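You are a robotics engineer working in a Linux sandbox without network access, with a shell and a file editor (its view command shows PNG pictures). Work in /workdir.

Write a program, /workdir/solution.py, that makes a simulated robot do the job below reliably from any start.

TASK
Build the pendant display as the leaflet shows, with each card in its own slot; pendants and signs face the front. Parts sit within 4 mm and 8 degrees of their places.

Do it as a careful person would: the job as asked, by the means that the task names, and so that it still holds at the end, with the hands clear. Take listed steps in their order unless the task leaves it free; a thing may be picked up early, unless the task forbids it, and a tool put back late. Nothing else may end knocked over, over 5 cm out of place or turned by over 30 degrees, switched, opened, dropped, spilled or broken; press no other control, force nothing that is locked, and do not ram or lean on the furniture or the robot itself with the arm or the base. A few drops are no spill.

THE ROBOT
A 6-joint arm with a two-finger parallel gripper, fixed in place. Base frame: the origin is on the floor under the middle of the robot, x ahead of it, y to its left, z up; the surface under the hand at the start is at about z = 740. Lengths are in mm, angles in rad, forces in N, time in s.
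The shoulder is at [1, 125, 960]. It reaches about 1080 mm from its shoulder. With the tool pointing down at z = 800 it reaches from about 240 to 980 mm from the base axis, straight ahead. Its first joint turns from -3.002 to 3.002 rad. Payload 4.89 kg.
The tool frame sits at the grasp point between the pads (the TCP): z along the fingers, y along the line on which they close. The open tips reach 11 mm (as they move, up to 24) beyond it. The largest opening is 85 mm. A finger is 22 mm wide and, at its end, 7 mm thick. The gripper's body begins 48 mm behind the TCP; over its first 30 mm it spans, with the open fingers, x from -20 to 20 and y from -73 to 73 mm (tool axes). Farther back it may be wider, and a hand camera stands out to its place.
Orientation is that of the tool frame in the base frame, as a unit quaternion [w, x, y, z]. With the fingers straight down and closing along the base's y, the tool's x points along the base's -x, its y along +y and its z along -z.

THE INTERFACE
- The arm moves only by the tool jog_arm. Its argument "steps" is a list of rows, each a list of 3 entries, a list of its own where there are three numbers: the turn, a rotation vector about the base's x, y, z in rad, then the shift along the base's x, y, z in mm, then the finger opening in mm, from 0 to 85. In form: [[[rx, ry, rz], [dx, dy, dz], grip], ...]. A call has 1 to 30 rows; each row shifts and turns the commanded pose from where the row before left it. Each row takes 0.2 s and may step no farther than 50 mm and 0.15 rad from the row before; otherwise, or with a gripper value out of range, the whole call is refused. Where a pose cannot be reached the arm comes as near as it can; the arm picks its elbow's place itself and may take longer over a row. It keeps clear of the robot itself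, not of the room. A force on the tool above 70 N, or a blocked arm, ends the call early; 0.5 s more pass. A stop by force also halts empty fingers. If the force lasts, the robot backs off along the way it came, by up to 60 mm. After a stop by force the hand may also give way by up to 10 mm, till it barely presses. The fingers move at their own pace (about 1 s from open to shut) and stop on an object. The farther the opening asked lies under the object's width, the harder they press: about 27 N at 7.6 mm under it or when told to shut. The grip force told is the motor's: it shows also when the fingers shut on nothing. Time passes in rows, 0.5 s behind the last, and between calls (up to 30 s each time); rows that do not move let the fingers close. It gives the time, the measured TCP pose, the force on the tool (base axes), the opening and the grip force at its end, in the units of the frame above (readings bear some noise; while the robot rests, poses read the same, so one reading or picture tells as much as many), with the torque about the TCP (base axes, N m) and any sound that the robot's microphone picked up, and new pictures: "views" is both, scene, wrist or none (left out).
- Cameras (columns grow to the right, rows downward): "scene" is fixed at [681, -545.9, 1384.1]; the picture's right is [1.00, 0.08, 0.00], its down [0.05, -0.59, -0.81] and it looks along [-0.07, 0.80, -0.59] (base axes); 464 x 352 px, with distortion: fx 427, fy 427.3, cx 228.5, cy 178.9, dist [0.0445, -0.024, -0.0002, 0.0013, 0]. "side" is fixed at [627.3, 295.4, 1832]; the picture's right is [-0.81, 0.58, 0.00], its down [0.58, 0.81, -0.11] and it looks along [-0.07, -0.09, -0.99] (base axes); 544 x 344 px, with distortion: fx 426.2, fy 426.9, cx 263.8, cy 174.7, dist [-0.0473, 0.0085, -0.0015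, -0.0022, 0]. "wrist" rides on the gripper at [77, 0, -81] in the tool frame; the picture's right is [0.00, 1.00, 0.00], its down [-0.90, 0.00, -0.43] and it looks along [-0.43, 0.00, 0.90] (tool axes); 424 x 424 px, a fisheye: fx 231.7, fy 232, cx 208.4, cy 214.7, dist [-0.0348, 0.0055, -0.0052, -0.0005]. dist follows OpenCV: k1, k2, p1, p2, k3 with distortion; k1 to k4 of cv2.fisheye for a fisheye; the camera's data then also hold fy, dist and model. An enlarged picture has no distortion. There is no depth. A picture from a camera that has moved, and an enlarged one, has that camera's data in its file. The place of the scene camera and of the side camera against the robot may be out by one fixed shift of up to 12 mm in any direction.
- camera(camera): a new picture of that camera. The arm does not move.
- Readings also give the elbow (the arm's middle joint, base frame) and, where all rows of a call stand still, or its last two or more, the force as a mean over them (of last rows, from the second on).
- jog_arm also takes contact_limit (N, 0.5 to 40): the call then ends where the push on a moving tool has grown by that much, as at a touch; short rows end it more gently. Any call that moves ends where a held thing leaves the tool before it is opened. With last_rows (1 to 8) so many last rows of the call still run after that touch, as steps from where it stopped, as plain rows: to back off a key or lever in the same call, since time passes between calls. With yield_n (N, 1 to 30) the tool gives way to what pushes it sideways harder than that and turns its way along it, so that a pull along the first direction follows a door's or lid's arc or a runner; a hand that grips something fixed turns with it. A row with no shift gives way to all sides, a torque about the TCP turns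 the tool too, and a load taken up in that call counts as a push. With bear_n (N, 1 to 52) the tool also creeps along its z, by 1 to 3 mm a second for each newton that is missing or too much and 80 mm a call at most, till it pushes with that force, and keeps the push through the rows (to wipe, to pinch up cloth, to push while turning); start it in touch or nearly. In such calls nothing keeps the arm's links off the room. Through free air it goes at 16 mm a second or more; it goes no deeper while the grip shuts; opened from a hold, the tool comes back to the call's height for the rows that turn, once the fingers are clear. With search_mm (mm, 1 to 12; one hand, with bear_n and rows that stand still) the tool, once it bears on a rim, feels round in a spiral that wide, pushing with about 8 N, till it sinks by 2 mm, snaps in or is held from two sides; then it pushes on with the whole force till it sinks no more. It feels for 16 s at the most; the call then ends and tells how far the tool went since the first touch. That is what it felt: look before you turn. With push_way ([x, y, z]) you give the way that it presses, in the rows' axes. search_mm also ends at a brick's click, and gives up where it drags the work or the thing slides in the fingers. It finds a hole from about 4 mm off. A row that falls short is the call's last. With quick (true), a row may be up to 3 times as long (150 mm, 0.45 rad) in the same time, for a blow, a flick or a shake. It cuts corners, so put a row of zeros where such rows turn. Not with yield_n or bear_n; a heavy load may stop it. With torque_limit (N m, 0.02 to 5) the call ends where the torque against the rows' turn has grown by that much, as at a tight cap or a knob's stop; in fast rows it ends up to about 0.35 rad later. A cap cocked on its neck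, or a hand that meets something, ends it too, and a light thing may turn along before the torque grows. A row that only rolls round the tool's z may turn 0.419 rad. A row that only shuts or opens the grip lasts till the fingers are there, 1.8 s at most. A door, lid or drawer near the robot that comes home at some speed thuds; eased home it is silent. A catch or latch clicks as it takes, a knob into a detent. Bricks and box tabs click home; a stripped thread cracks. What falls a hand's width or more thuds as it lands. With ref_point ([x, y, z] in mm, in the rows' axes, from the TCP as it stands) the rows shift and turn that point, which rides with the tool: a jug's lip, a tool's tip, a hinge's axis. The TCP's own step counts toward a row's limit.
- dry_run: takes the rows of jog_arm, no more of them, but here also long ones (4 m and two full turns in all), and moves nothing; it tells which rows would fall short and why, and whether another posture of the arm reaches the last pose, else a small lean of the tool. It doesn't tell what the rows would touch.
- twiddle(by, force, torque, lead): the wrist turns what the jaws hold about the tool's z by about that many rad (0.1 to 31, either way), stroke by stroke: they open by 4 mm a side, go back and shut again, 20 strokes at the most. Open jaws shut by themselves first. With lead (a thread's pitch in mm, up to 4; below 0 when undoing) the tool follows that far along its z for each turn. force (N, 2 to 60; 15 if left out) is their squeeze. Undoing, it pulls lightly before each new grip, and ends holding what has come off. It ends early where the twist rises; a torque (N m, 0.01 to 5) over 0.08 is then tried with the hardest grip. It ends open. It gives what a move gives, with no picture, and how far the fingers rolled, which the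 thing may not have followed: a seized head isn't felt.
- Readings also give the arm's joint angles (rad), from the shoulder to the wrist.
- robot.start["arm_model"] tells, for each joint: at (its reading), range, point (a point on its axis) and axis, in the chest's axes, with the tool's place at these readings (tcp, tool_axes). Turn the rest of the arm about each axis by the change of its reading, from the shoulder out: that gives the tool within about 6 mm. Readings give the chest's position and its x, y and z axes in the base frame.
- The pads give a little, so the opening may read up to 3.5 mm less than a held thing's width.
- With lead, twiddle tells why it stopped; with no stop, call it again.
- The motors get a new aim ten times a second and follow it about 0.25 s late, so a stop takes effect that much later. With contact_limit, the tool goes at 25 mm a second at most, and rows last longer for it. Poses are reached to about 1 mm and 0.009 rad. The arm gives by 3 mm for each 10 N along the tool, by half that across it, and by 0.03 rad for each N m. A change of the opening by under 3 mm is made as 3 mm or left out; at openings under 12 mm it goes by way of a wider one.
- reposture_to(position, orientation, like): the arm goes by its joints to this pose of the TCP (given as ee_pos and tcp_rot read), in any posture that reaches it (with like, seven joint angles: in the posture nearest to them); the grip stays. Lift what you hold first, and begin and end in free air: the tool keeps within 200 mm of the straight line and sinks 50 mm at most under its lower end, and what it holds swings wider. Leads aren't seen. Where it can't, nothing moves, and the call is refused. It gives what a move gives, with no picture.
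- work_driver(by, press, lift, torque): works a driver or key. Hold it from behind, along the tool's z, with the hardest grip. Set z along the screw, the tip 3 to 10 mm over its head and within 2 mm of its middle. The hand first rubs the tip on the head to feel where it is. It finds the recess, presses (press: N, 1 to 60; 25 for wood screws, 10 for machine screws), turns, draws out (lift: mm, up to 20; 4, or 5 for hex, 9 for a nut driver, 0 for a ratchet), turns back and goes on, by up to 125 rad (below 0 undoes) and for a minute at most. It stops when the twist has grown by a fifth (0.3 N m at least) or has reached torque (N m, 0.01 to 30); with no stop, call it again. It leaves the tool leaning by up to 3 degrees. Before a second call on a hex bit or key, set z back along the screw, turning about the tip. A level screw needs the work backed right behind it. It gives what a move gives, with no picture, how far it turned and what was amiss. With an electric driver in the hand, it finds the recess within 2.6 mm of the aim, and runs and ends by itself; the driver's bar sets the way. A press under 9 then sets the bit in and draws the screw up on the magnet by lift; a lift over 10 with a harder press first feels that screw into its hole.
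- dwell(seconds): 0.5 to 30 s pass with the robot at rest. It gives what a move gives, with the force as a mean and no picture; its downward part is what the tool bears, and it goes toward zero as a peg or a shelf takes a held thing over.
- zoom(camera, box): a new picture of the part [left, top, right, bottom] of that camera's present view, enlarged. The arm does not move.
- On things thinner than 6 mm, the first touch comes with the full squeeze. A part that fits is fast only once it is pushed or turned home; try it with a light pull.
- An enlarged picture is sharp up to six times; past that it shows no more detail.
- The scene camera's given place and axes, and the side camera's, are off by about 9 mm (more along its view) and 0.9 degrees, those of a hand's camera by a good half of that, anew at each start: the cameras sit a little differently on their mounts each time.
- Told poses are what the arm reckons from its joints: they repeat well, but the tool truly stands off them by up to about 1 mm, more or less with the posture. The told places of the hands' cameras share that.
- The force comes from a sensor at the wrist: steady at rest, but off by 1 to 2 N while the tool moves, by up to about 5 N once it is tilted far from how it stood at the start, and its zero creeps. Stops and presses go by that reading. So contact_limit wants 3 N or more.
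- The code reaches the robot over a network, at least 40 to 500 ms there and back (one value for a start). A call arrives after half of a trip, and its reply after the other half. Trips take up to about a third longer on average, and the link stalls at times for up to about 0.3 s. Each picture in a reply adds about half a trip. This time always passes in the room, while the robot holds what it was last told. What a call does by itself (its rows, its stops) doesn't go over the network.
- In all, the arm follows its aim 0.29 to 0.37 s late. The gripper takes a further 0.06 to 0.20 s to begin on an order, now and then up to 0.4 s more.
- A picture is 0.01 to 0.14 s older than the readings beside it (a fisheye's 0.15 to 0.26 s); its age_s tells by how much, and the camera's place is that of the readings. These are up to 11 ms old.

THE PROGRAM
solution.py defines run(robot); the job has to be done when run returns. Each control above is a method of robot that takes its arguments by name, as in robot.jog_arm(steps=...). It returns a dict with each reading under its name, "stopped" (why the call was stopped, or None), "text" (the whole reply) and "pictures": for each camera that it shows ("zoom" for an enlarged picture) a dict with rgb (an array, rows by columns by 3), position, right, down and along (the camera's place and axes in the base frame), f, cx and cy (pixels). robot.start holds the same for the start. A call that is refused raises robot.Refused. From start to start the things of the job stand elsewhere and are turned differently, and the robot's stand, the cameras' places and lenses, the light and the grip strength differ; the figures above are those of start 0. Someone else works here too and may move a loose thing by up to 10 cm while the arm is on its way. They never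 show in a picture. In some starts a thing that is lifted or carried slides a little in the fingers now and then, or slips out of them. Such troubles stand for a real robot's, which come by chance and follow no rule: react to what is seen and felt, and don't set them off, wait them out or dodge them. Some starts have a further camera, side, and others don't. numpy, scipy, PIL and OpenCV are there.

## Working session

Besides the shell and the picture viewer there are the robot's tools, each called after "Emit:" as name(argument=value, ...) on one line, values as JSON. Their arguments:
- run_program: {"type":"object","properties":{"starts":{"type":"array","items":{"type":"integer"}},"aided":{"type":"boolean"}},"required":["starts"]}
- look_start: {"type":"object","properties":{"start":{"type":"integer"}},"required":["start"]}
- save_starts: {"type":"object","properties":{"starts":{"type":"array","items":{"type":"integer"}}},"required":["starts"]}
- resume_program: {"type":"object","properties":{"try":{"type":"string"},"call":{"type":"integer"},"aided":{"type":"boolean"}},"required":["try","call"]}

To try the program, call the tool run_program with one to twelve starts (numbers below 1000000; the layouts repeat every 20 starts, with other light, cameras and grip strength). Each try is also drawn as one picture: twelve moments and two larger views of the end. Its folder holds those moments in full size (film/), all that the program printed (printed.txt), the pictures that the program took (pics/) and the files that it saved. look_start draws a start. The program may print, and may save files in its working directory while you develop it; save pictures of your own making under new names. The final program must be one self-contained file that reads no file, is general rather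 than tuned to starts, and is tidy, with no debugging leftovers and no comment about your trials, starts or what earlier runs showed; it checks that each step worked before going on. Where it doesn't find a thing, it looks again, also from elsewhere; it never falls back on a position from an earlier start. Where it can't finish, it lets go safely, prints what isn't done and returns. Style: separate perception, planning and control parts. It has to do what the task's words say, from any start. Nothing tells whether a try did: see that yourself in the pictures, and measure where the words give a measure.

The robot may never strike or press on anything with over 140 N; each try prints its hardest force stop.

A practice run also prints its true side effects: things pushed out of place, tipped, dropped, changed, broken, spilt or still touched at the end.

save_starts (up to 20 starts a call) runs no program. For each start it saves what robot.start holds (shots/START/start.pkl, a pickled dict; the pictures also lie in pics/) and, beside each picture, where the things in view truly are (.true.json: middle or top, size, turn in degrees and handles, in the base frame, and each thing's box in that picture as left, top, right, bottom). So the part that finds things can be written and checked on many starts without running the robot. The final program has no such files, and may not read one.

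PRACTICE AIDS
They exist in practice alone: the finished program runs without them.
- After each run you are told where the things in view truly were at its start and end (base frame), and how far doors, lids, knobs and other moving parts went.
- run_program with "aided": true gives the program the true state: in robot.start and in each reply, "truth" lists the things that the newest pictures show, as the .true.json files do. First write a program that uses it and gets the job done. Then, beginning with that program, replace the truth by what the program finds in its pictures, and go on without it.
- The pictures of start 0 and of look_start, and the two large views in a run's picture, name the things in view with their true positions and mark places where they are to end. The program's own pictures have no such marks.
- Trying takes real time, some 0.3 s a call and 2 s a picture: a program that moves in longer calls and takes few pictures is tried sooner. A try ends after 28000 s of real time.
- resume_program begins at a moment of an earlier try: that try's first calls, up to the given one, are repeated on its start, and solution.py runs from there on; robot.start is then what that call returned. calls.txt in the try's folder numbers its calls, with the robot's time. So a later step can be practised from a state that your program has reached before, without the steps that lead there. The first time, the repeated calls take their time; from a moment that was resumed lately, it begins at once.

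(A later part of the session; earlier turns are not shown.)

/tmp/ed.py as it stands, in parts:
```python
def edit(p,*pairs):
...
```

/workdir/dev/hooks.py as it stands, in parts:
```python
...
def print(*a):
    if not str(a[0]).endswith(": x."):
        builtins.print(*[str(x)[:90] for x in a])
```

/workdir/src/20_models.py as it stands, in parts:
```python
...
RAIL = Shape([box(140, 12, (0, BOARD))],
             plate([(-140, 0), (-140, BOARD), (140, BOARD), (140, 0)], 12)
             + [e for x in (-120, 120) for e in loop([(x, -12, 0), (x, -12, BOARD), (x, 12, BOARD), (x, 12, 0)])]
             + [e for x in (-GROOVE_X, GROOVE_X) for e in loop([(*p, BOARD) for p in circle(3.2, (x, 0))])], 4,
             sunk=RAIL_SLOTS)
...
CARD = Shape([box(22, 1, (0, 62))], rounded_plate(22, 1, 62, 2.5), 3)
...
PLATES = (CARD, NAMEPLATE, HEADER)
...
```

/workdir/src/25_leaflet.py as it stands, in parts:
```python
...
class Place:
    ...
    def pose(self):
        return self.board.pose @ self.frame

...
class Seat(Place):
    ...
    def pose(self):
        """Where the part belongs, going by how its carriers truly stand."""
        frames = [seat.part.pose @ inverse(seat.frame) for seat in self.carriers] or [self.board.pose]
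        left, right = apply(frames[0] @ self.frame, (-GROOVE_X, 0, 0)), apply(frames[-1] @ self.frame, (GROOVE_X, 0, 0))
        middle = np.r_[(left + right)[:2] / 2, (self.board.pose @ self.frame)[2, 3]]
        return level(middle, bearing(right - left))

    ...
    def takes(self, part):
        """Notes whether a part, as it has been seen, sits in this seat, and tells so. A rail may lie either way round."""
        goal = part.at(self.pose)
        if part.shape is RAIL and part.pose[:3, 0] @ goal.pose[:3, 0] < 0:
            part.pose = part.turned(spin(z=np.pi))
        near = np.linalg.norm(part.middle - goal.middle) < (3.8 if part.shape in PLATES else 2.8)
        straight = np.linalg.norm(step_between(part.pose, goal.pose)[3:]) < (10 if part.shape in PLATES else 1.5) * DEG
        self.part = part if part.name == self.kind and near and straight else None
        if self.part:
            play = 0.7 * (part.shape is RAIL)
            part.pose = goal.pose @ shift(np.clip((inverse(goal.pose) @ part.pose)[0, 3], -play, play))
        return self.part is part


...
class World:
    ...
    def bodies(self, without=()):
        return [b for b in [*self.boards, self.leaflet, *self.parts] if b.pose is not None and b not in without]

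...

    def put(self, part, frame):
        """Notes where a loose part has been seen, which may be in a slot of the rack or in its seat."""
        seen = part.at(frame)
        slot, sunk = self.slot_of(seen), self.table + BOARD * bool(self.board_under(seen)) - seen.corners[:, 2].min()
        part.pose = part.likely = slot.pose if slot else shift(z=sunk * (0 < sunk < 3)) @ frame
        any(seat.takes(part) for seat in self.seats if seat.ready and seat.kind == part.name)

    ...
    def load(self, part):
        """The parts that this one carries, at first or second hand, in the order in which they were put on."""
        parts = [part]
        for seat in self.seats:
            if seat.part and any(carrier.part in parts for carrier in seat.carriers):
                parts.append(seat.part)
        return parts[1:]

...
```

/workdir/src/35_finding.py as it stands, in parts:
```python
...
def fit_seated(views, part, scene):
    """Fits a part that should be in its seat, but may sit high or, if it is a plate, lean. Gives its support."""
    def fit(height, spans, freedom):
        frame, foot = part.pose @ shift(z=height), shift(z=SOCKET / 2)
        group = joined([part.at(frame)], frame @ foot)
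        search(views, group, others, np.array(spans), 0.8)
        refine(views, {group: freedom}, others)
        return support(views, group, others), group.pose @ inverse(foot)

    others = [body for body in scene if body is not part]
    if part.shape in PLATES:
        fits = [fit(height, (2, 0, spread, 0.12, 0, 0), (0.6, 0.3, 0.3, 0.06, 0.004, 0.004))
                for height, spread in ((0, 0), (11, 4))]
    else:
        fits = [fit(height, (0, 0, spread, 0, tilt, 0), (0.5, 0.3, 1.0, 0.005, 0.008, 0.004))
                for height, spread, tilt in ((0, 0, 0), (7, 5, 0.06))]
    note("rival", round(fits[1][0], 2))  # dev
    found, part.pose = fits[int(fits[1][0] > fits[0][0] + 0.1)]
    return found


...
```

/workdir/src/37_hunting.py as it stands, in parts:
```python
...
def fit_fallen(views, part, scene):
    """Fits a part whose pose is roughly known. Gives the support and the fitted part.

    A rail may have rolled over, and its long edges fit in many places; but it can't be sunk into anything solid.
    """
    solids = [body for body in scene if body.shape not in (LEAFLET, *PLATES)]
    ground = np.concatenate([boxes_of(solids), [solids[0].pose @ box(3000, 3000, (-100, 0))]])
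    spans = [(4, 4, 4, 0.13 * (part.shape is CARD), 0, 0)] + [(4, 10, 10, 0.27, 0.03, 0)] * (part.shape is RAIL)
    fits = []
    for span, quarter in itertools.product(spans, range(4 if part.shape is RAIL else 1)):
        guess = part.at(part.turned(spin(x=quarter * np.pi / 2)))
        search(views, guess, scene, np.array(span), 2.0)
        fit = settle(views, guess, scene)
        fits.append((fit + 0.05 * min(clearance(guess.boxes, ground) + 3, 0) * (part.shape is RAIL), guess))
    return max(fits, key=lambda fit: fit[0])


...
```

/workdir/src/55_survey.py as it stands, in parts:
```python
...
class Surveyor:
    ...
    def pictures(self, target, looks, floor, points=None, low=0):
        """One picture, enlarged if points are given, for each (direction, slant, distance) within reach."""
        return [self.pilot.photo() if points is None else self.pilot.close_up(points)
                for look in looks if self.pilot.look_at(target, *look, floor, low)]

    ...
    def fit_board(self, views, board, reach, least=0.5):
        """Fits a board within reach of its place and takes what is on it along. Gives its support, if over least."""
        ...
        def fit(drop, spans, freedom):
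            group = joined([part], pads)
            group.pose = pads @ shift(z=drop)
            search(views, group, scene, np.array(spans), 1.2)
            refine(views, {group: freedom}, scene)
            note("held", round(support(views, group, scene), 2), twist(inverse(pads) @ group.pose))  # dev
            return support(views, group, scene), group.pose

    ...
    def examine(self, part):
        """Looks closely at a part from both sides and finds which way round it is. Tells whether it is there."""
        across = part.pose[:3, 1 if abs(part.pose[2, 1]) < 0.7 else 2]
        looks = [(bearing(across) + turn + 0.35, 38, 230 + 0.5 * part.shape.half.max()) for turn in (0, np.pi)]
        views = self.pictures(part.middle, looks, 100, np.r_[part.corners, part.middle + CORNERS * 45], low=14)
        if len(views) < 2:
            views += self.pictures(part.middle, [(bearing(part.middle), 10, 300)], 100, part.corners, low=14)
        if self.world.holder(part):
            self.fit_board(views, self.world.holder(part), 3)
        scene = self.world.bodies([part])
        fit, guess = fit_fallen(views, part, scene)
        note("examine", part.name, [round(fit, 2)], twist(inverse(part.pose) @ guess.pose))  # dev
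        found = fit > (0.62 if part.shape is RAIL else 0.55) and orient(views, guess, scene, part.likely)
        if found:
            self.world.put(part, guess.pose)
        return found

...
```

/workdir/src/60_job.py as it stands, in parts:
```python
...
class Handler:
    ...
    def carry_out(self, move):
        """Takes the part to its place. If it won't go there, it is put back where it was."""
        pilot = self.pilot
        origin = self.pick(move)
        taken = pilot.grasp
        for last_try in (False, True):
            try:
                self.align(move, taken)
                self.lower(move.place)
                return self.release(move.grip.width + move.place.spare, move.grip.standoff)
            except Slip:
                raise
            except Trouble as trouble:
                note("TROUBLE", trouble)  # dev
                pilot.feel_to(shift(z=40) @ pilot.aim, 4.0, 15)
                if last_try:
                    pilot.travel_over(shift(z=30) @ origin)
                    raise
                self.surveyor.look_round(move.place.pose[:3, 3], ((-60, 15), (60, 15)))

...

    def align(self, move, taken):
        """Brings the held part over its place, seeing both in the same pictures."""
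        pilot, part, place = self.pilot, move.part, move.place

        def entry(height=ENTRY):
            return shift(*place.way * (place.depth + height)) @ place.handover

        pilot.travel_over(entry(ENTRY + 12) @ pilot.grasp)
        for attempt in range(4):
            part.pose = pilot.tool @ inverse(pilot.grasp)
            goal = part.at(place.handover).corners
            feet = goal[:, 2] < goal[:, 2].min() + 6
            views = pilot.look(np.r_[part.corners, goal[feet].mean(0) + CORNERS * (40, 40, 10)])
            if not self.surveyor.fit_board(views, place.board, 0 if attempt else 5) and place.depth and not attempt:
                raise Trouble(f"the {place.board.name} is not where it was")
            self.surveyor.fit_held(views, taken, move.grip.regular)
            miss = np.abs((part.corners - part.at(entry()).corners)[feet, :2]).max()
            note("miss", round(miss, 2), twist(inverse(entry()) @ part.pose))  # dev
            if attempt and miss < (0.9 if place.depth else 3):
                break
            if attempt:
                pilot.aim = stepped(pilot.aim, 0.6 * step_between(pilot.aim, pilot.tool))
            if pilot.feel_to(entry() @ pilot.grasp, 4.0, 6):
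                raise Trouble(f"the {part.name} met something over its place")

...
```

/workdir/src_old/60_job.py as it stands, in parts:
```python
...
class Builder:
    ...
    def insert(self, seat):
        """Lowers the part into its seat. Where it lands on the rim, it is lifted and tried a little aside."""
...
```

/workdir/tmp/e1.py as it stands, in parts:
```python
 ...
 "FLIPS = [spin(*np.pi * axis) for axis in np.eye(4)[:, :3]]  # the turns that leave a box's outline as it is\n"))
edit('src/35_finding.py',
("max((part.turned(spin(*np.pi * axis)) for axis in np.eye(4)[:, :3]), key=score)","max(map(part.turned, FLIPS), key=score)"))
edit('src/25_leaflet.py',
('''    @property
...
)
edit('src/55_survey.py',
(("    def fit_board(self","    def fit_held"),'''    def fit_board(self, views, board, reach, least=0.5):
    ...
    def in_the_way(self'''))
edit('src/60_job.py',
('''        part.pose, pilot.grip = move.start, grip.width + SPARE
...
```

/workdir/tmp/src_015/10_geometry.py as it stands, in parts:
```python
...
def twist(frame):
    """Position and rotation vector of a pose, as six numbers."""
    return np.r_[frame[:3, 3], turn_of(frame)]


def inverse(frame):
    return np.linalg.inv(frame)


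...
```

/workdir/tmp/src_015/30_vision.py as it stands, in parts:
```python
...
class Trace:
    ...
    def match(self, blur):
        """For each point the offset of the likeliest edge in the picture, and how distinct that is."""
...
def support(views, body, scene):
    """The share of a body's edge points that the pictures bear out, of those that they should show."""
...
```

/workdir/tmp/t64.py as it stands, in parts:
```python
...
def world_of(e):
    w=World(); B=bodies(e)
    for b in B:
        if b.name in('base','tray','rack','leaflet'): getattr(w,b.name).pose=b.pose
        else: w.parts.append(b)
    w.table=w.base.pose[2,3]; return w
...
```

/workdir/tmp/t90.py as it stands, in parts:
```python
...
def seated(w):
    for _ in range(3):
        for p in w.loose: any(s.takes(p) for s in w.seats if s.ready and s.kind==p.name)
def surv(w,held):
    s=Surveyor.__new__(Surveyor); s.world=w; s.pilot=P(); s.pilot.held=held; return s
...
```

```bash
cd /workdir; for d in 018_start21 018_start25 017_start38 019_start42; do echo == $d; grep -A60 "MOVE nameplate" runs/$d/notes.txt | grep -v -E "STOP|rival|orient|SEATED (bl|te|wh|he)" | cut -c1-130 | head -36; done; grep -l -E "down \(0, 2.6\)|down \(3, 0\)" runs/01[789]*/notes.txt
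```

```text
== 018_start21
[410|140] MOVE nameplate nameplate 2.0 Seat [  0. -68.   8.   0.   0.   0.] [-0.     0.    48.161  0.     3.142  0.   ] 3.0 0.16
[413|141] pick nameplate [-4.884 -0.359 -0.022 -0.002  0.    -0.026]
[415|142] pick nameplate [-2.632  0.221 -0.061  0.011 -0.    -0.001]
[417|142] grip 3.2 [-0.2  0.8  1.5]
[420|143] base 0.68 [0.1   0.585 0.347 0.    0.    0.003]
[420|143] held 0.74 [ 0.296 -0.382  0.008  0.001 -0.    -0.003]
[420|143] miss 2.96 [-0.613  0.735 26.391 -0.004 -0.002 -0.   ]
[422|144] base 0.74 [-0.104  0.071  0.183  0.    -0.     0.002]
[422|144] held 0.69 [ 0.407  0.36   0.009 -0.    -0.     0.001]
[422|144] miss 0.41 [ 0.006  0.182 -0.576  0.004 -0.006 -0.005]
[424|144] down (0, 0) True [ 0.168  0.911  3.988  0.004 -0.006 -0.005] 4.0 [-0.4  0.1  0.5]
[426|144] down (0, -4.5) True [ 0.577 -4.161  6.304  0.004  0.    -0.005] 6.3 [-0.2  0.2  0.8]
[428|144] down (0, 0) True [ 0.806  0.472  3.343  0.004  0.    -0.005] 3.3 [-0.3  0.7  1. ]
[430|144] down (-1.5, 0) True [-1.151  1.236  1.1    0.004 -0.006 -0.004] 1.1 [ 0.  -0.3  0.5]
[434|145] base 0.84 [ 0.531 -0.592 -0.161  0.     0.    -0.002]
[434|145] SEATED nameplate 0.43 [-1.922 -0.757 -0.01  -0.109 -0.008  0.006]
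[439|147] examine nameplate [(0.55)] [-0.969 -0.038  3.81   0.007 -0.058 -0.016]
[439|147] DRAG nameplate -16.0 [499.446 138.763 808.557  -1.097   2.944   0.   ] [-60.486 -52.359   0.   ]
[445|147] drag [-1.2  1.2  4.4] [ 0.596 -0.991  0.014  0.002  0.     0.001]
[446|147] dragged [-0.2  0.5  1.1] [79.052 -1.324  1.614  0.003  0.001  0.001]
[452|149] examine nameplate [(0.06)] [ 3.905 -0.551  0.573 -0.048  0.035 -0.018]
[464|157] base 0.73 [-0.53   0.58  -0.286  0.     0.    -0.001]
[464|157] tray 0.93 [ 0.025  0.855 -0.387  0.    -0.     0.001]
[464|157] rack 0.84 [ 0.354 -0.052 -0.682  0.     0.    -0.   ]
[464|157] hunt [((1.76), [500.0, 137.0, 769.0]), ((1.68), [501.0, 143.0, 769.0]), ((1.68), [503.0, 139.0, 769.0])]
[469|159] examine nameplate [(0.7)] [-0.724  0.089  0.713  0.013  0.012  0.009]
[469|159] MOVE nameplate nameplate 8.9 Seat [  0. -68.   8.   0.   0.   0.] [34.195  0.    49.704 -0.    -2.967 -0.   ] 3.0 0.16
[472|160] pick nameplate [ 3.852 -0.351 -0.001 -0.01   0.    -0.01 ]
[474|161] pick nameplate [ 0.515 -0.276 -0.004 -0.01   0.    -0.   ]
[476|161] grip 2.8 [0.  0.3 2. ]
[479|162] base 0.77 [ 1.603 -0.131  0.459  0.    -0.     0.002]
[479|162] held 0.84 [ 0.015  0.013 -0.003 -0.001  0.    -0.003]
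[479|162] miss 2.07 [-2.107  0.97  10.97   0.001 -0.    -0.003]
[481|163] base 0.81 [-0.608 -0.067  0.356  0.     0.     0.   ]
[481|163] held 0.82 [-0.012  0.012 -0.002 -0.001 -0.    -0.003]
[481|163] miss 0.74 [ 0.204  0.639 -0.488  0.001 -0.    -0.002]
== 018_start25
[421|127] MOVE nameplate nameplate 2.2 Seat [  0. -68.   8.   0.   0.   0.] [-0.     0.    48.161  0.     3.142  0.   ] 3.0 0.16
[424|128] pick nameplate [-0.796  1.457  0.006 -0.004 -0.    -0.003]
[426|129] pick nameplate [ 0.714  0.27   0.115  0.006 -0.     0.001]
[428|129] grip 2.8 [ 0.3 -1.3  1.4]
[431|130] base 0.82 [-0.747  1.322  0.174  0.    -0.     0.   ]
[431|130] held 0.88 [ 0.273 -0.009 -0.005  0.    -0.    -0.003]
[431|130] miss 3.18 [-0.423  0.864 25.788  0.    -0.003  0.002]
[433|131] base 0.71 [ 0.043  0.045  0.021  0.     0.    -0.002]
[433|131] held 0.89 [ 0.256 -0.097 -0.002 -0.001 -0.    -0.001]
[433|131] miss 0.61 [ 0.536  0.331 -1.015  0.001 -0.003  0.002]
[435|131] down (0, 0) True [ 0.29  -0.053  3.523  0.001 -0.003  0.002] 3.5 [ 0.4 -1.8  1.9]
[437|131] down (0, -4.5) True [ 0.188 -4.946  5.514  0.001  0.     0.002] 5.5 [ 0.3 -1.4  1.7]
[439|131] down (0, 0) True [-0.318 -0.059  3.321  0.001 -0.003  0.002] 3.3 [ 0.8 -1.4  1.4]
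[441|131] down (-1.5, 0) True [-2.391 -0.958  5.084  0.001 -0.003  0.002] 5.1 [ 0.9 -1.6  1.9]
[443|131] down (1.5, 0) True [ 0.846 -1.091  4.902  0.001 -0.003  0.002] 4.9 [ 1.2 -1.   1.4]
[445|131] down (0, 1.3) True [0.207 0.249 2.869 0.001 0.    0.002] 2.9 [ 0.7 -0.7  1.5]
[447|131] down (0, -1.3) True [-0.954 -2.851  4.877  0.001 -0.003  0.002] 4.9 [ 0.5 -1.7  1.5]
[449|131] down (-3, 0) True [-3.284 -1.146  4.607  0.001 -0.003  0.002] 4.6 [ 0.7 -1.4  1.9]
[451|131] down (3, 0) True [ 3.058 -1.326  4.839  0.001  0.     0.002] 4.8 [ 0.3 -1.3  1.4]
[453|131] down (0, 2.6) True [ 0.635  1.286  2.095  0.001 -0.005  0.003] 2.1 [ 0.9  0.5 -0.1]
[458|132] base 0.76 [-0.535  0.838 -0.49   0.     0.     0.006]
[458|132] SEATED nameplate 0.93 [-0.292  0.273  0.29   0.068  0.001  0.002]
[460|133] base 0.81 [ 0.825 -1.477  0.226  0.    -0.    -0.004]
[462|134] base 0.78 [-0.025  0.244  0.045  0.    -0.     0.001]
[464|135] base 0.79 [-0.002  0.223  0.015 -0.     0.     0.001]
== 017_start38
[407|138] MOVE nameplate nameplate 2.1 Seat [  0. -68.   8.   0.   0.   0.] [ 0.    -0.    48.161 -3.142  0.     0.   ] 3.0 0.16
[411|139] pick nameplate [ 0.262 -1.793 -0.036 -0.005 -0.    -0.001]
[413|140] pick nameplate [ 0.168  0.105 -0.008  0.009 -0.     0.   ]
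[415|140] grip 2.7 [-0.8  0.1  0.1]
[418|141] base 0.81 [0.446 0.276 0.341 0.    0.    0.001]
[418|141] held 0.77 [-0.365 -0.201 -0.003  0.002  0.     0.002]
[418|141] miss 2.94 [ -1.691  23.098 160.357   0.     -0.001  -0.003]
[421|142] base 0.71 [-0.156  0.516  0.585 -0.    -0.    -0.   ]
[421|142] held 0.71 [-0.035 -0.137 -0.009 -0.002 -0.     0.002]
[421|142] miss 1.44 [ 0.157  1.551  1.148 -0.003 -0.001 -0.003]
[423|143] base 0.7 [0.116 0.146 0.047 0.    0.    0.   ]
[423|143] held 0.66 [-0.044 -0.267 -0.007 -0.    -0.     0.003]
[423|143] miss 0.26 [ 0.158  0.14   1.239 -0.002 -0.001 -0.004]
[425|143] down (0, 0) True [-0.292  0.826 -2.669  0.001  0.004 -0.004] -2.7 [-0.6 -0.1  0.6]
[429|144] base 0.65 [-0.062 -0.603 -0.086  0.     0.    -0.003]
[429|144] SEATED nameplate 0.89 [ 0.363  0.25   0.126  0.003 -0.    -0.001]
[431|145] base 0.74 [-0.256 -0.01  -0.655  0.     0.     0.003]
[433|146] base 0.72 [-0.184  0.323  0.045  0.     0.    -0.   ]
[435|147] base 0.71 [ 0.195 -0.08   0.003  0.     0.    -0.001]
[437|148] base 0.72 [-0.181 -0.342 -0.538  0.    -0.     0.001]
[439|149] base 0.66 [-0.201  1.026  0.405  0.    -0.    -0.004]
[439|149] SEATED nameplate 0.89 [1.173 0.162 0.321 0.009 0.    0.001]
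== 019_start42
[414|144] MOVE nameplate nameplate 1.1 Seat [  0. -68.   8.   0.   0.   0.] [-0.     0.    48.161  0.     3.142  0.   ] 3.0 0.16
[417|145] rack 0.89 [-0.234 -0.031 -0.021  0.     0.    -0.001]
[417|145] pick nameplate [-0.197 -0.601  0.166 -0.02   0.     0.001]
[419|146] rack 0.88 [ 0.168  0.226  0.316  0.     0.    -0.   ]
[419|146] pick nameplate [ 0.236  0.64   0.504  0.016 -0.    -0.003]
[421|146] grip 2.9 [-0.3 -0.2  0.8]
[424|147] base 0.83 [-0.318  1.324 -0.091  0.     0.     0.   ]
[424|147] held 0.86 [-0.469 -0.054 -0.024  0.001 -0.    -0.001]
[424|147] miss 2.37 [  0.07   22.261 159.886  -0.001   0.001   0.   ]
[427|148] base 0.68 [ 0.006 -0.437 -0.128  0.     0.     0.   ]
[427|148] held 0.86 [-0.477 -0.107 -0.026  0.     0.    -0.001]
[427|148] miss 1.79 [-1.971 -0.7   -1.796 -0.001  0.001 -0.001]
[429|149] base 0.75 [ 0.722  0.172 -0.007  0.    -0.    -0.   ]
[429|149] held 0.83 [-0.426 -0.197 -0.024 -0.    -0.     0.002]
[429|149] miss 1.7 [-2.201  0.104 -0.216  0.     0.001 -0.003]
[431|150] base 0.71 [ 0.216 -0.297  0.132  0.    -0.     0.   ]
[431|150] held 0.86 [-0.422 -0.202 -0.021 -0.    -0.     0.001]
[431|150] miss 0.7 [-0.811 -0.076 -0.714  0.     0.    -0.003]
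[433|150] down (0, 0) True [-0.715  0.22   3.413  0.     0.001 -0.002] 3.4 [-0.8 -0.9  0.6]
[435|150] down (0, -4.5) True [-1.062 -4.865  6.546  0.     0.    -0.003] 6.5 [-0.8 -0.4  0.8]
[437|150] down (0, 0) True [-0.723  0.114 -2.24   0.     0.001 -0.   ] -2.2 [-0.4 -0.4  0.9]
[441|151] base 0.8 [-0.595 -0.186 -0.077  0.     0.     0.   ]
[441|151] SEATED nameplate 0.89 [ 0.047  0.697  0.158  0.107 -0.     0.001]
[443|152] base 0.84 [ 0.059 -0.455  0.384  0.    -0.    -0.001]
[445|153] base 0.82 [ 0.307  0.112 -0.122  0.     0.     0.001]
[447|154] base 0.81 [-0.142 -0.319  0.112  0.    -0.    -0.   ]
[449|155] base 0.85 [-0.291  0.206 -0.075  0.    -0.    -0.001]
[451|156] base 0.81 [-0.223  0.657 -0.204  0.     0.     0.001]
[451|156] SEATED nameplate 0.89 [0.085 0.704 0.175 0.107 0.    0.002]
runs/017_start39/notes.txt
runs/018_start21/notes.txt
runs/018_start22/notes.txt
runs/018_start25/notes.txt
runs/018_start26/notes.txt
runs/019_start30/notes.txt
```

```bash
cd /workdir; python3 - <<'EOF'
import sys; sys.path.insert(0,'dev')
from ed import edit
edit('src/35_finding.py',
('''    """Fits a part that should be in its seat, but may sit high or, if it is a plate, lean. Gives its support."""
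''','''    """Fits a part that should be in its seat, but may sit high, be cocked or lean. Gives its support."""
'''),
("""        fits = [fit(height, (2, 0, spread, 0.12, 0, 0), (0.6, 0.3, 0.3, 0.06, 0.004, 0.004))
                for height, spread in ((0, 0), (11, 4))]
""","""        fits = [fit(height, (2, 0, spread, 0.12, tilt, 0), (0.6, 0.3, 0.3, 0.06, 0.004 + tilt / 6, 0.004))
                for height, spread, tilt in ((0, 0, 0), (11, 4, 0), (5, 1.6, 6 / part.shape.half[0]))]
"""),
("""    note("rival", round(fits[1][0], 2))  # dev
    found, part.pose = fits[int(fits[1][0] > fits[0][0] + 0.1)]
""","""    rival = max(fits[1:], key=lambda pair: pair[0])
    note("rival", round(rival[0], 2))  # dev
    found, part.pose = rival if rival[0] > fits[0][0] + 0.1 else fits[0]
"""))
edit('src/37_hunting.py',
("""    spans = [(4, 4, 4, 0.13 * (part.shape is CARD), 0, 0)] + [(4, 10, 10, 0.27, 0.03, 0)] * (part.shape is RAIL)
""","""    spans = [(4, 4, 4, 0.13 * (part.shape is CARD), 6 / part.shape.half[0] * (part.shape in PLATES), 0)]
    spans += [(4, 10, 10, 0.27, 0.03, 0)] * (part.shape is RAIL)
"""))
edit('src/25_leaflet.py',
("""        self.part = part if part.name == self.kind and near and straight else None
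""","""        even = abs(part.pose[2, 0]) * part.shape.half[0] < 1.5
        self.part = part if part.name == self.kind and near and straight and even else None
"""),
("""    def put(self, part, frame):
        \"\"\"Notes where a loose part has been seen, which may be in a slot of the rack or in its seat.\"\"\"
""","""    def put(self, part, frame, clearly):
        \"\"\"Notes where a loose part has been seen: maybe in a slot of the rack or, if clearly so, in its seat.\"\"\"
"""),
("if seat.ready and seat.kind == part.name)","if clearly and seat.ready and seat.kind == part.name)"))
edit('src/55_survey.py',("self.world.put(part, guess.pose)","self.world.put(part, guess.pose, fit > 0.65)"))
edit('src/60_job.py',
("                self.align(move, taken)\n","                self.align(move, taken, 0.35 if last_try else 0.5)\n"),
("""    def align(self, move, taken):
        \"\"\"Brings the held part over its place, seeing both in the same pictures.\"\"\"""","""    def align(self, move, taken, least):
        \"\"\"Brings the held part over its place, seeing both in the same pictures. Its board needs the support least.\"\"\""""),
("""            if not self.surveyor.fit_board(views, place.board, 0 if attempt else 5) and place.depth and not attempt:
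""","""            found = self.surveyor.fit_board(views, place.board, 0 if attempt else 5, least)
            if not found and place.depth and not attempt:
"""))
EOF
cat > tmp/t91.py <<'EOF'
exec(open('/workdir/tmp/t90.py').read().split("if __name__=='__main__':\n  for d in sys.argv[1:]:\n    L=pickle")[0])
import re
def note(*a): N.append(a)
# replay all seat inspections of plates
for d in sys.argv[1:]:
    L=pickle.load(open(d+'/log.pkl','rb')); out=[]; t=time.time()
    for l in open(d+'/notes.txt'):
        m=re.match(r'\[\d+\|(\d+)\] SEATED (.*?) (\d\.\d+) ',l)
        if not m or m[2].split()[-1] in ('side','rail'): continue
        i=int(m[1]); e=dict(L[i]); e['rgb']=cv2.imdecode(e['rgb'],1); w=world_of(e); seated(w); N=[]
        seat=[s for s in w.seats if s.name==m[2]][0]
        if not seat.part: continue
        s=surv(w,None); v=[vw(e)]; s.fit_board(v,w.base,3); p=seat.part; p.pose=seat.pose
        f=fit_seated(v,p,w.bodies()); tw=twist(inverse(seat.pose)@p.pose); ok=seat.takes(p); riv=[n[1] for n in N if n[0]=='rival'][0]
        if not ok or riv>f-0.02: print(d,i,m[2],m[3],'->',round(f,2),riv,ok,tw)
        out.append(f-riv)
    print(d,len(out),'least margin %.2f'%min(out),'%.0fs'%(time.time()-t),flush=True)
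EOF
(python3 tmp/t91.py runs/021_start5 runs/018_start2[1-6] > tmp/o1.txt 2>&1 & python3 tmp/t91.py runs/017* runs/019_start4* > tmp/o2.txt 2>&1; wait); cat tmp/o1.txt tmp/o2.txt
```

```text
runs/021_start5 87 black ring card 0.8 -> 0.8 0.81 True [ 0.532 -0.464  0.139 -0.063 -0.     0.001]
runs/021_start5 94 black diamond card 0.87 -> 0.87 0.9 True [0.957 0.573 0.108 0.091 0.001 0.001]
runs/021_start5 135 teal bar card 0.82 -> 0.82 0.85 True [-0.077  0.619  0.098  0.094  0.001  0.001]
runs/021_start5 270 white ring card 0.83 -> 0.83 0.84 True [ 0.809  0.009  0.077  0.002 -0.     0.001]
runs/021_start5 310 nameplate 0.39 -> 0.9 0.9 False [-4.4    0.774  4.275  0.117  0.093 -0.003]
runs/021_start5 313 black ring card 0.88 -> 0.88 0.87 True [ 0.376 -0.592 -0.015 -0.087  0.001  0.001]
runs/021_start5 313 black diamond card 0.92 -> 0.92 0.91 True [ 0.676  0.647  0.011  0.094  0.    -0.   ]
runs/021_start5 313 black bar card 0.78 -> 0.78 0.78 True [-0.068 -0.668 -0.064 -0.1    0.     0.001]
runs/021_start5 314 teal bar card 0.74 -> 0.74 0.84 True [-1.07   0.494  0.244  0.059 -0.002  0.003]
runs/021_start5 314 teal ring card 0.78 -> 0.79 0.78 True [-0.064  0.314  0.004  0.05   0.001  0.   ]
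runs/021_start5 314 teal round card 0.88 -> 0.88 0.87 True [-0.113  0.385  0.094  0.053  0.001 -0.   ]
runs/021_start5 315 white ring card 0.76 -> 0.76 0.78 True [ 0.317  0.328  0.07   0.049 -0.001  0.001]
runs/021_start5 315 white diamond card 0.63 -> 0.63 0.64 True [ 0.622  0.026  0.086  0.016 -0.001 -0.001]
runs/021_start5 317 nameplate 0.35 -> 0.72 0.72 False [-0.009  0.851  4.24   0.128  0.096 -0.   ]
runs/021_start5 28 least margin -0.10 15s
runs/018_start21 65 black ring card 0.74 -> 0.74 0.73 True [ 1.172 -0.346  0.189 -0.052 -0.002  0.001]
runs/018_start21 76 black round card 0.75 -> 0.75 0.73 True [ 0.486  0.359  0.196  0.057 -0.002  0.002]
runs/018_start21 94 teal ring card 0.71 -> 0.71 0.71 True [-0.852  0.276  0.244  0.042 -0.002  0.001]
runs/018_start21 99 teal diamond card 0.74 -> 0.74 0.74 True [ 0.213 -0.384  0.212 -0.052 -0.001  0.002]
runs/018_start21 105 teal round card 0.69 -> 0.69 0.7 True [-0.253  0.287  0.27   0.049 -0.001  0.001]
runs/018_start21 110 white round card 0.86 -> 0.85 0.84 True [0.618 0.625 0.084 0.092 0.001 0.001]
runs/018_start21 115 white bar card 0.78 -> 0.79 0.82 True [ 0.328  0.368  0.207  0.056 -0.002  0.003]
runs/018_start21 121 white ring card 0.75 -> 0.75 0.73 True [ 0.338 -0.179  0.216 -0.019 -0.001  0.002]
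runs/018_start21 140 header 0.72 -> 0.72 0.7 True [-0.973  0.754  0.417  0.01  -0.002 -0.001]
runs/018_start21 145 nameplate 0.43 -> 0.73 0.73 False [ 0.503  0.762  4.174  0.119 -0.107  0.001]
runs/018_start21 165 black round card 0.85 -> 0.85 0.84 True [0.318 0.573 0.011 0.085 0.001 0.   ]
runs/018_start21 165 black bar card 0.74 -> 0.75 0.75 True [ 0.1   -0.031 -0.018 -0.005  0.     0.   ]
runs/018_start21 166 teal bar card 0.62 -> 0.62 0.63 True [-0.747  0.071  0.036  0.002 -0.001  0.   ]
runs/018_start21 166 teal ring card 0.69 -> 0.69 0.7 True [-1.149  0.357  0.125  0.043 -0.003  0.001]
runs/018_start21 166 teal diamond card 0.72 -> 0.72 0.72 True [ 0.377 -0.083  0.003 -0.004 -0.     0.001]
runs/018_start21 167 white round card 0.76 -> 0.77 0.77 True [-0.306  0.28   0.034  0.046 -0.001  0.001]
runs/018_start21 168 header 0.71 -> 0.7 0.69 True [-0.881  0.769  0.386  0.011 -0.002 -0.   ]
runs/018_start21 29 least margin -0.03 15s
runs/018_start22 65 black diamond card 0.89 -> 0.89 0.87 True [ 0.276  0.733 -0.002  0.088 -0.001 -0.001]
runs/018_start22 76 black bar card 0.87 -> 0.87 0.87 True [ 0.853  0.629  0.081  0.086 -0.001  0.   ]
runs/018_start22 87 teal ring card 0.26 -> 0.9 0.9 False [-2.996  0.259  6.589  0.023  0.278  0.   ]
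runs/018_start22 104 teal ring card 0.9 -> 0.9 0.89 True [ 0.264  0.352  0.302  0.061 -0.001  0.002]
runs/018_start22 127 white bar card 0.27 -> 0.83 0.83 False [-1.688 -0.025  5.996 -0.003  0.221  0.   ]
runs/018_start22 147 white diamond card 0.23 -> 0.86 0.86 False [-1.739 -0.012  5.955 -0.008  0.222  0.   ]
runs/018_start22 172 black ring card 0.77 -> 0.77 0.81 True [ 0.801  0.721  0.234  0.083 -0.001  0.002]
runs/018_start22 172 black diamond card 0.92 -> 0.92 0.92 True [ 1.059  0.631  0.067  0.079 -0.001 -0.   ]
runs/018_start22 172 black round card 0.89 -> 0.89 0.89 True [ 0.884  0.092 -0.043  0.012 -0.    -0.   ]
runs/018_start22 172 black bar card 0.92 -> 0.92 0.9 True [ 0.68   0.564 -0.028  0.079 -0.     0.001]
runs/018_start22 173 teal bar card 0.87 -> 0.87 0.87 True [-0.232  0.451  0.197  0.056 -0.002  0.003]
runs/018_start22 173 teal ring card 0.9 -> 0.9 0.9 True [ 0.083  0.408  0.144  0.054 -0.001  0.002]
runs/018_start22 173 teal diamond card 0.92 -> 0.92 0.9 True [-0.596  0.332  0.088  0.051 -0.     0.001]
runs/018_start22 173 teal round card 0.92 -> 0.92 0.91 True [-0.117  0.342  0.172  0.052  0.002 -0.   ]
runs/018_start22 174 white bar card 0.67 -> 0.67 0.7 True [-0.684  0.392  0.132  0.057 -0.001  0.003]
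runs/018_start22 174 white ring card 0.86 -> 0.86 0.87 True [-0.907  0.019  0.044  0.001 -0.     0.   ]
runs/018_start22 174 white diamond card 0.87 -> 0.87 0.86 True [ 0.098  0.341  0.065  0.052 -0.001 -0.   ]
runs/018_start22 31 least margin -0.04 16s
runs/018_start23 84 black ring card 0.74 -> 0.74 0.76 True [0.861 0.138 0.043 0.032 0.    0.002]
runs/018_start23 89 black diamond card 0.78 -> 0.78 0.79 True [ 0.357 -0.488  0.251 -0.065 -0.001  0.002]
runs/018_start23 94 black round card 0.76 -> 0.76 0.78 True [-0.546 -0.595  0.389 -0.077 -0.001  0.003]
runs/018_start23 106 teal bar card 0.74 -> 0.74 0.77 True [ 0.413  0.493  0.204  0.082 -0.     0.002]
runs/018_start23 121 teal round card 0.74 -> 0.74 0.74 True [-0.414 -0.269  0.245 -0.027 -0.001  0.002]
runs/018_start23 126 white round card 0.8 -> 0.8 0.8 True [0.318 0.53  0.212 0.081 0.001 0.002]
runs/018_start23 138 white ring card 0.75 -> 0.75 0.74 True [-0.823 -0.94   0.245 -0.131 -0.     0.002]
runs/018_start23 143 white diamond card 0.74 -> 0.74 0.75 True [-0.915 -0.88   0.3   -0.13  -0.001  0.002]
runs/018_start23 158 black round card 0.91 -> 0.91 0.91 True [ 0.27   0.645  0.038  0.091  0.001 -0.001]
runs/018_start23 159 teal bar card 0.64 -> 0.64 0.71 True [ 0.168  0.624  0.149  0.082 -0.001  0.004]
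runs/018_start23 159 teal diamond card 0.72 -> 0.72 0.73 True [ 0.327 -0.011 -0.01   0.007  0.001  0.   ]
runs/018_start23 160 white round card 0.69 -> 0.84 0.84 False [-1.28   0.809  3.354  0.131  0.067  0.002]
runs/018_start23 28 least margin -0.07 16s
runs/018_start24 62 black ring card 0.79 -> 0.79 0.79 True [ 0.857 -0.189  0.253 -0.021 -0.002  0.002]
runs/018_start24 69 black diamond card 0.83 -> 0.83 0.81 True [-0.105  0.347  0.267  0.049 -0.003  0.002]
runs/018_start24 93 black bar card 0.74 -> 0.74 0.76 True [-0.473 -0.154  0.229 -0.012 -0.003  0.004]
runs/018_start24 98 teal bar card 0.71 -> 0.71 0.74 True [ 0.192  0.273  0.28   0.057 -0.001  0.004]
runs/018_start24 115 teal round card 0.74 -> 0.74 0.73 True [ 0.233  0.317  0.248  0.054 -0.002  0.003]
runs/018_start24 122 white round card 0.75 -> 0.75 0.8 True [-0.505 -0.169  0.266 -0.027 -0.002  0.002]
runs/018_start24 128 white bar card 0.74 -> 0.74 0.77 True [-0.854 -0.217  0.242 -0.023 -0.002  0.003]
runs/018_start24 170 black diamond card 0.76 -> 0.75 0.77 True [-0.25   0.52   0.078  0.076 -0.001  0.001]
runs/018_start24 170 black round card 0.74 -> 0.76 0.78 True [-0.379  0.495  0.008  0.076  0.001  0.   ]
runs/018_start24 170 black bar card 0.74 -> 0.74 0.81 True [-0.236  0.105 -0.001  0.02  -0.     0.   ]
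runs/018_start24 171 teal bar card 0.59 -> 0.59 0.64 True [-0.159  0.46   0.091  0.062 -0.002  0.002]
runs/018_start24 171 teal round card 0.72 -> 0.72 0.73 True [ 0.517  0.294  0.078  0.051  0.001 -0.   ]
runs/018_start24 172 white ring card 0.77 -> 0.77 0.76 True [-0.042  0.387  0.058  0.06  -0.    -0.   ]
runs/018_start24 172 white diamond card 0.88 -> 0.88 0.88 True [-0.145  0.418  0.085  0.058  0.    -0.   ]
runs/018_start24 28 least margin -0.07 15s
runs/018_start25 92 teal diamond card 0.88 -> 0.88 0.89 True [-0.087  0.206  0.102  0.035 -0.002  0.001]
runs/018_start25 103 white round card 0.82 -> 0.82 0.84 True [-0.115  0.57   0.212  0.087 -0.001  0.001]
runs/018_start25 108 white bar card 0.74 -> 0.74 0.76 True [-0.643  0.618  0.115  0.087  0.001  0.001]
runs/018_start25 114 white ring card 0.8 -> 0.8 0.82 True [0.527 0.005 0.095 0.015 0.001 0.003]
runs/018_start25 119 white diamond card 0.81 -> 0.81 0.82 True [ 0.104 -0.711  0.242 -0.092 -0.001 -0.001]
runs/018_start25 133 black diamond card 0.89 -> 0.89 0.89 True [-0.061  0.617  0.047  0.089  0.     0.   ]
runs/018_start25 133 black round card 0.88 -> 0.88 0.88 True [-0.097  0.096 -0.     0.014 -0.     0.   ]
runs/018_start25 134 teal bar card 0.79 -> 0.79 0.78 True [-0.18  -0.622  0.113 -0.092 -0.     0.001]
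runs/018_start25 134 teal diamond card 0.87 -> 0.87 0.86 True [-0.746  0.561  0.067  0.082 -0.001  0.001]
runs/018_start25 134 teal round card 0.88 -> 0.88 0.91 True [-0.94   0.534  0.113  0.082 -0.    -0.001]
runs/018_start25 135 white round card 0.83 -> 0.84 0.83 True [-0.181  0.528  0.     0.085  0.     0.   ]
runs/018_start25 135 white bar card 0.82 -> 0.83 0.84 True [-1.143  0.555 -0.021  0.086  0.001 -0.   ]
runs/018_start25 135 white ring card 0.7 -> 0.7 0.76 True [ 0.087 -0.21   0.154 -0.031 -0.001  0.001]
runs/018_start25 28 least margin -0.06 14s
runs/018_start26 75 black ring card 0.66 -> 0.66 0.72 True [-1.029 -0.187  0.181 -0.02  -0.001  0.001]
runs/018_start26 116 black diamond card 0.66 -> 0.66 0.72 True [-1.265  0.341  0.171  0.052 -0.002  0.002]
runs/018_start26 173 white round card 0.74 -> 0.73 0.72 True [-0.441 -0.109  0.158 -0.021 -0.002  0.   ]
runs/018_start26 190 white diamond card 0.73 -> 0.73 0.72 True [-0.078 -0.198  0.176 -0.034 -0.002  0.001]
runs/018_start26 204 black diamond card 0.81 -> 0.81 0.82 True [-0.765  0.575  0.049  0.078 -0.001  0.001]
runs/018_start26 204 black round card 0.77 -> 0.76 0.77 True [-0.204  0.551 -0.012  0.077 -0.    -0.   ]
runs/018_start26 204 black bar card 0.71 -> 0.71 0.72 True [-0.607  0.092 -0.018  0.016 -0.     0.   ]
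runs/018_start26 205 teal round card 0.86 -> 0.86 0.86 True [-0.084  0.318  0.172  0.048  0.001 -0.001]
runs/018_start26 206 white ring card 0.76 -> 0.76 0.78 True [-0.726  0.131  0.032  0.025 -0.     0.   ]
runs/018_start26 206 white diamond card 0.91 -> 0.91 0.91 True [ 0.246  0.3    0.17   0.047  0.002 -0.001]
runs/018_start26 28 least margin -0.06 15s
runs/017_start20 94 teal bar card 0.9 -> 0.9 0.88 True [0.256 0.018 0.012 0.004 0.001 0.001]
runs/017_start20 105 teal diamond card 0.89 -> 0.89 0.88 True [0.483 0.023 0.054 0.007 0.    0.001]
runs/017_start20 118 white round card 0.89 -> 0.89 0.88 True [0.159 0.563 0.108 0.086 0.001 0.   ]
runs/017_start20 123 white bar card 0.88 -> 0.88 0.88 True [0.906 0.321 0.098 0.052 0.002 0.   ]
runs/017_start20 128 white ring card 0.89 -> 0.89 0.89 True [-0.14   0.221  0.145  0.042  0.001  0.001]
runs/017_start20 146 header 0.85 -> 0.85 0.86 True [-1.067  0.629  0.373  0.006 -0.001  0.001]
runs/017_start20 153 black ring card 0.91 -> 0.91 0.91 True [0.322 0.265 0.011 0.028 0.    0.   ]
runs/017_start20 153 black diamond card 0.92 -> 0.92 0.91 True [ 0.402 -0.625  0.054 -0.096  0.     0.   ]
runs/017_start20 153 black round card 0.92 -> 0.92 0.93 True [-0.609  0.117 -0.01   0.014  0.    -0.001]
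runs/017_start20 154 teal bar card 0.8 -> 0.82 0.82 True [ 0.245 -0.025 -0.036  0.003  0.001  0.001]
runs/017_start20 154 teal diamond card 0.81 -> 0.81 0.81 True [0.394 0.104 0.057 0.018 0.    0.   ]
runs/017_start20 154 teal round card 0.85 -> 0.85 0.85 True [-0.461  0.414  0.121  0.062  0.002 -0.001]
runs/017_start20 155 white round card 0.83 -> 0.83 0.83 True [ 0.202  0.533  0.033  0.085 -0.    -0.001]
runs/017_start20 155 white ring card 0.86 -> 0.86 0.86 True [-0.057  0.25   0.08   0.042  0.001  0.   ]
runs/017_start20 155 white diamond card 0.85 -> 0.85 0.85 True [ 0.123  0.242  0.094  0.036  0.    -0.   ]
runs/017_start20 156 header 0.84 -> 0.84 0.85 True [-1.054  0.574  0.436  0.005 -0.001  0.002]
runs/017_start20 28 least margin -0.01 15s
runs/017_start28 90 black diamond card 0.71 -> 0.71 0.7 True [-0.746  0.015  0.037  0.002  0.     0.001]
runs/017_start28 95 black round card 0.7 -> 0.7 0.68 True [-0.129  0.571 -0.01   0.072  0.001 -0.003]
runs/017_start28 100 black bar card 0.79 -> 0.79 0.78 True [-0.84   0.04   0.101 -0.001 -0.002  0.001]
runs/017_start28 138 white ring card 0.72 -> 0.72 0.7 True [-0.252  0.376  0.303  0.054 -0.003  0.002]
runs/017_start28 144 white diamond card 0.73 -> 0.73 0.81 True [-0.107 -0.247  0.315 -0.034 -0.003  0.003]
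runs/017_start28 158 black round card 0.75 -> 0.75 0.73 True [ 0.045  0.568 -0.08   0.08   0.001 -0.   ]
runs/017_start28 159 teal diamond card 0.81 -> 0.81 0.84 True [ 0.496 -0.516  0.117 -0.079 -0.001  0.   ]
runs/017_start28 159 teal round card 0.69 -> 0.69 0.7 True [-0.695 -0.069  0.013  0.     0.    -0.001]
runs/017_start28 160 white ring card 0.75 -> 0.75 0.74 True [-0.135  0.354  0.09   0.06  -0.001  0.001]
runs/017_start28 161 header 0.59 -> 0.59 0.58 True [-0.599  0.926  0.184  0.016 -0.002 -0.001]
runs/017_start28 28 least margin -0.08 14s
runs/017_start34 115 black ring card 0.71 -> 0.71 0.7 True [-0.765  0.489  0.092  0.056 -0.002 -0.   ]
runs/017_start34 149 teal bar card 0.72 -> 0.72 0.71 True [-0.127  0.069  0.16   0.01  -0.002  0.002]
runs/017_start34 167 teal round card 0.73 -> 0.73 0.77 True [ 0.088 -0.503  0.163 -0.083 -0.003  0.001]
runs/017_start34 191 white ring card 0.72 -> 0.71 0.69 True [-0.222 -0.767  0.229 -0.103 -0.     0.001]
runs/017_start34 197 white diamond card 0.72 -> 0.72 0.71 True [-0.719 -0.272  0.29  -0.04  -0.003  0.002]
runs/017_start34 211 black ring card 0.83 -> 0.83 0.83 True [-0.191  0.626  0.13   0.084 -0.001  0.002]
runs/017_start34 215 white ring card 0.89 -> 0.89 0.87 True [-0.711 -0.988  0.159 -0.133 -0.001  0.001]
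runs/017_start34 215 white diamond card 0.85 -> 0.85 0.89 True [-0.684  0.272  0.181  0.04   0.002 -0.   ]
runs/017_start34 225 black ring card 0.85 -> 0.85 0.83 True [ 0.059  0.648  0.085  0.086 -0.001  0.001]
runs/017_start34 225 black bar card 0.72 -> 0.72 0.72 True [ 0.663 -0.144 -0.084 -0.024  0.001  0.   ]
runs/017_start34 226 teal bar card 0.68 -> 0.67 0.68 True [-0.204  0.48   0.18   0.051 -0.003  0.001]
runs/017_start34 229 white diamond card 0.86 -> 0.86 0.89 True [-0.527  0.262  0.184  0.04   0.002 -0.001]
runs/017_start34 42 least margin -0.04 23s
runs/017_start36 73 black round card 0.74 -> 0.74 0.73 True [-0.457 -0.31   0.257 -0.033 -0.001  0.003]
runs/017_start36 78 black bar card 0.77 -> 0.77 0.77 True [ 0.502  0.077  0.268  0.025 -0.001  0.003]
runs/017_start36 100 teal round card 0.7 -> 0.69 0.72 True [ 0.108  0.24   0.236  0.049 -0.002  0.003]
runs/017_start36 106 white round card 0.75 -> 0.75 0.73 True [ 0.432 -0.611  0.218 -0.089 -0.002  0.002]
runs/017_start36 123 white diamond card 0.75 -> 0.75 0.73 True [-0.196 -0.035  0.252  0.005 -0.002  0.002]
runs/017_start36 140 black ring card 0.7 -> 0.7 0.69 True [ 0.89   0.543  0.054  0.075 -0.     0.002]
runs/017_start36 141 teal ring card 0.84 -> 0.85 0.85 True [-0.668  0.439  0.12   0.053 -0.002  0.001]
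runs/017_start36 141 teal diamond card 0.73 -> 0.73 0.74 True [-0.361 -0.119  0.017 -0.006  0.001  0.001]
runs/017_start36 141 teal round card 0.79 -> 0.79 0.78 True [ 0.417  0.359  0.094  0.055  0.002 -0.001]
runs/017_start36 142 white diamond card 0.76 -> 0.76 0.76 True [ 0.276  0.051  0.094  0.013  0.002 -0.   ]
runs/017_start36 28 least margin -0.03 16s
runs/017_start38 91 teal bar card 0.8 -> 0.8 0.81 True [0.255 0.095 0.05  0.011 0.001 0.   ]
runs/017_start38 102 teal diamond card 0.81 -> 0.81 0.79 True [-0.227  0.194  0.07   0.026 -0.     0.001]
runs/017_start38 124 white ring card 0.58 -> 0.58 0.66 True [ 0.149 -0.427  0.293 -0.048 -0.     0.002]
runs/017_start38 145 black bar card 0.71 -> 0.71 0.71 True [ 0.793 -0.085  0.025 -0.014  0.001  0.   ]
runs/017_start38 146 teal bar card 0.77 -> 0.77 0.77 True [-0.157 -0.212  0.083 -0.02  -0.     0.004]
runs/017_start38 146 teal ring card 0.78 -> 0.78 0.8 True [ 0.068 -0.072 -0.002  0.001  0.002  0.002]
runs/017_start38 146 teal diamond card 0.83 -> 0.82 0.82 True [-0.018  0.225  0.065  0.032  0.002  0.   ]
runs/017_start38 147 white round card 0.73 -> 0.72 0.8 True [-0.058  0.332  0.163  0.054 -0.001  0.005]
runs/017_start38 147 white bar card 0.72 -> 0.71 0.79 True [-0.695  0.217  0.05   0.051  0.001  0.003]
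runs/017_start38 28 least margin -0.08 15s
runs/017_start39 147 black diamond card 0.74 -> 0.74 0.73 True [ 0.664  0.384  0.217  0.055 -0.003  0.002]
runs/017_start39 195 teal ring card 0.77 -> 0.77 0.77 True [ 0.226 -0.113  0.009 -0.033 -0.003 -0.   ]
runs/017_start39 201 teal diamond card 0.89 -> 0.89 0.87 True [-0.566  0.415  0.265  0.054 -0.003  0.001]
runs/017_start39 213 white round card 0.87 -> 0.87 0.85 True [0.189 0.128 0.034 0.011 0.001 0.   ]
runs/017_start39 236 white ring card 0.72 -> 0.72 0.8 True [-0.788 -0.414  0.261 -0.074 -0.004  0.002]
runs/017_start39 259 black ring card 0.84 -> 0.84 0.87 True [-0.049  0.596  0.047  0.084 -0.001  0.002]
runs/017_start39 259 black diamond card 0.9 -> 0.9 0.88 True [-0.21   0.616  0.05   0.08  -0.001 -0.   ]
runs/017_start39 259 black round card 0.9 -> 0.9 0.89 True [ 0.035  0.602  0.008  0.079 -0.001 -0.   ]
runs/017_start39 260 teal ring card 0.78 -> 0.78 0.79 True [-0.379  0.455  0.113  0.044 -0.002 -0.   ]
runs/017_start39 260 teal diamond card 0.79 -> 0.76 0.81 True [-0.552  0.259  0.026  0.038 -0.001 -0.   ]
runs/017_start39 260 teal round card 0.75 -> 0.74 0.83 True [ 0.756  0.217  0.065  0.038 -0.    -0.001]
runs/017_start39 261 white diamond card 0.67 -> 0.67 0.65 True [-0.287 -0.327  0.155 -0.033 -0.    -0.001]
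runs/017_start39 28 least margin -0.09 15s
runs/019_start41 84 black round card 0.77 -> 0.77 0.76 True [ 0.249  0.004  0.266  0.013 -0.002  0.003]
runs/019_start41 94 teal bar card 0.74 -> 0.74 0.72 True [ 0.356 -0.306  0.241 -0.04  -0.002  0.002]
runs/019_start41 100 teal ring card 0.74 -> 0.74 0.74 True [ 0.075 -0.906  0.26  -0.125 -0.002  0.002]
runs/019_start41 107 teal diamond card 0.7 -> 0.69 0.71 True [ 0.45   0.297  0.168  0.048 -0.003  0.003]
runs/019_start41 114 teal round card 0.74 -> 0.74 0.76 True [ 0.654  0.228  0.27   0.044 -0.002  0.001]
runs/019_start41 132 white ring card 0.74 -> 0.74 0.82 True [-0.656  0.232  0.144  0.03  -0.002  0.001]
runs/019_start41 137 white diamond card 0.75 -> 0.75 0.74 True [ 0.254 -0.132  0.168 -0.02  -0.002  0.001]
runs/019_start41 148 header 0.78 -> 0.78 0.76 True [ 0.115  0.369  0.125  0.003 -0.001 -0.001]
runs/019_start41 154 black ring card 0.77 -> 0.78 0.81 True [ 0.674  0.677  0.181  0.093 -0.001  0.003]
runs/019_start41 154 black diamond card 0.84 -> 0.84 0.85 True [0.38  0.604 0.036 0.088 0.    0.001]
runs/019_start41 154 black round card 0.89 -> 0.89 0.9 True [ 0.408  0.589  0.041  0.087  0.    -0.   ]
runs/019_start41 154 black bar card 0.9 -> 0.9 0.88 True [ 0.458  0.599  0.051  0.088 -0.001 -0.   ]
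runs/019_start41 155 teal bar card 0.63 -> 0.66 0.67 True [ 0.103  0.526  0.125  0.062 -0.001  0.002]
runs/019_start41 155 teal diamond card 0.7 -> 0.72 0.73 True [ 0.401  0.227  0.019  0.04  -0.001  0.   ]
runs/019_start41 156 white round card 0.85 -> 0.86 0.84 True [-0.745  0.439  0.097  0.051 -0.001  0.001]
runs/019_start41 156 white bar card 0.91 -> 0.91 0.89 True [-1.266  0.452  0.109  0.05  -0.002  0.001]
runs/019_start41 156 white ring card 0.78 -> 0.78 0.82 True [-0.627  0.223  0.044  0.036 -0.     0.   ]
runs/019_start41 156 white diamond card 0.82 -> 0.83 0.86 True [ 0.303  0.018  0.055  0.002  0.    -0.   ]
runs/019_start41 157 header 0.76 -> 0.77 0.76 True [ 0.116  0.342  0.095  0.004 -0.001 -0.001]
runs/019_start41 28 least margin -0.08 15s
runs/019_start42 76 black diamond card 0.73 -> 0.73 0.73 True [ 0.025 -0.686  0.174 -0.096 -0.001  0.001]
runs/019_start42 83 black round card 0.87 -> 0.87 0.86 True [0.574 0.09  0.071 0.021 0.    0.002]
runs/019_start42 94 teal bar card 0.9 -> 0.9 0.9 True [ 0.071  0.545  0.23   0.085 -0.001  0.002]
runs/019_start42 100 teal ring card 0.91 -> 0.91 0.92 True [ 1.077  0.604  0.139  0.086 -0.001  0.001]
runs/019_start42 110 teal round card 0.9 -> 0.9 0.88 True [ 0.785  0.051  0.078  0.01  -0.     0.001]
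runs/019_start42 122 white bar card 0.87 -> 0.87 0.86 True [-0.    -0.08   0.114 -0.005  0.     0.002]
runs/019_start42 133 white diamond card 0.89 -> 0.89 0.9 True [-0.028  0.113  0.166  0.036  0.002  0.002]
runs/019_start42 152 black ring card 0.87 -> 0.88 0.88 True [ 0.074  0.602  0.051  0.088 -0.     0.002]
runs/019_start42 152 black diamond card 0.89 -> 0.89 0.9 True [-0.57  -0.648  0.056 -0.094  0.     0.001]
runs/019_start42 153 teal bar card 0.79 -> 0.79 0.84 True [0.232 0.619 0.081 0.079 0.    0.001]
runs/019_start42 153 teal ring card 0.74 -> 0.72 0.77 True [ 0.15   0.364  0.073  0.044 -0.002  0.001]
runs/019_start42 153 teal diamond card 0.89 -> 0.89 0.88 True [-0.569 -0.913  0.062 -0.126  0.    -0.   ]
runs/019_start42 153 teal round card 0.82 -> 0.82 0.83 True [ 0.696  0.033  0.039  0.008 -0.    -0.   ]
runs/019_start42 154 white diamond card 0.85 -> 0.85 0.84 True [ 0.255  0.246  0.081  0.036 -0.    -0.   ]
runs/019_start42 28 least margin -0.05 14s
```

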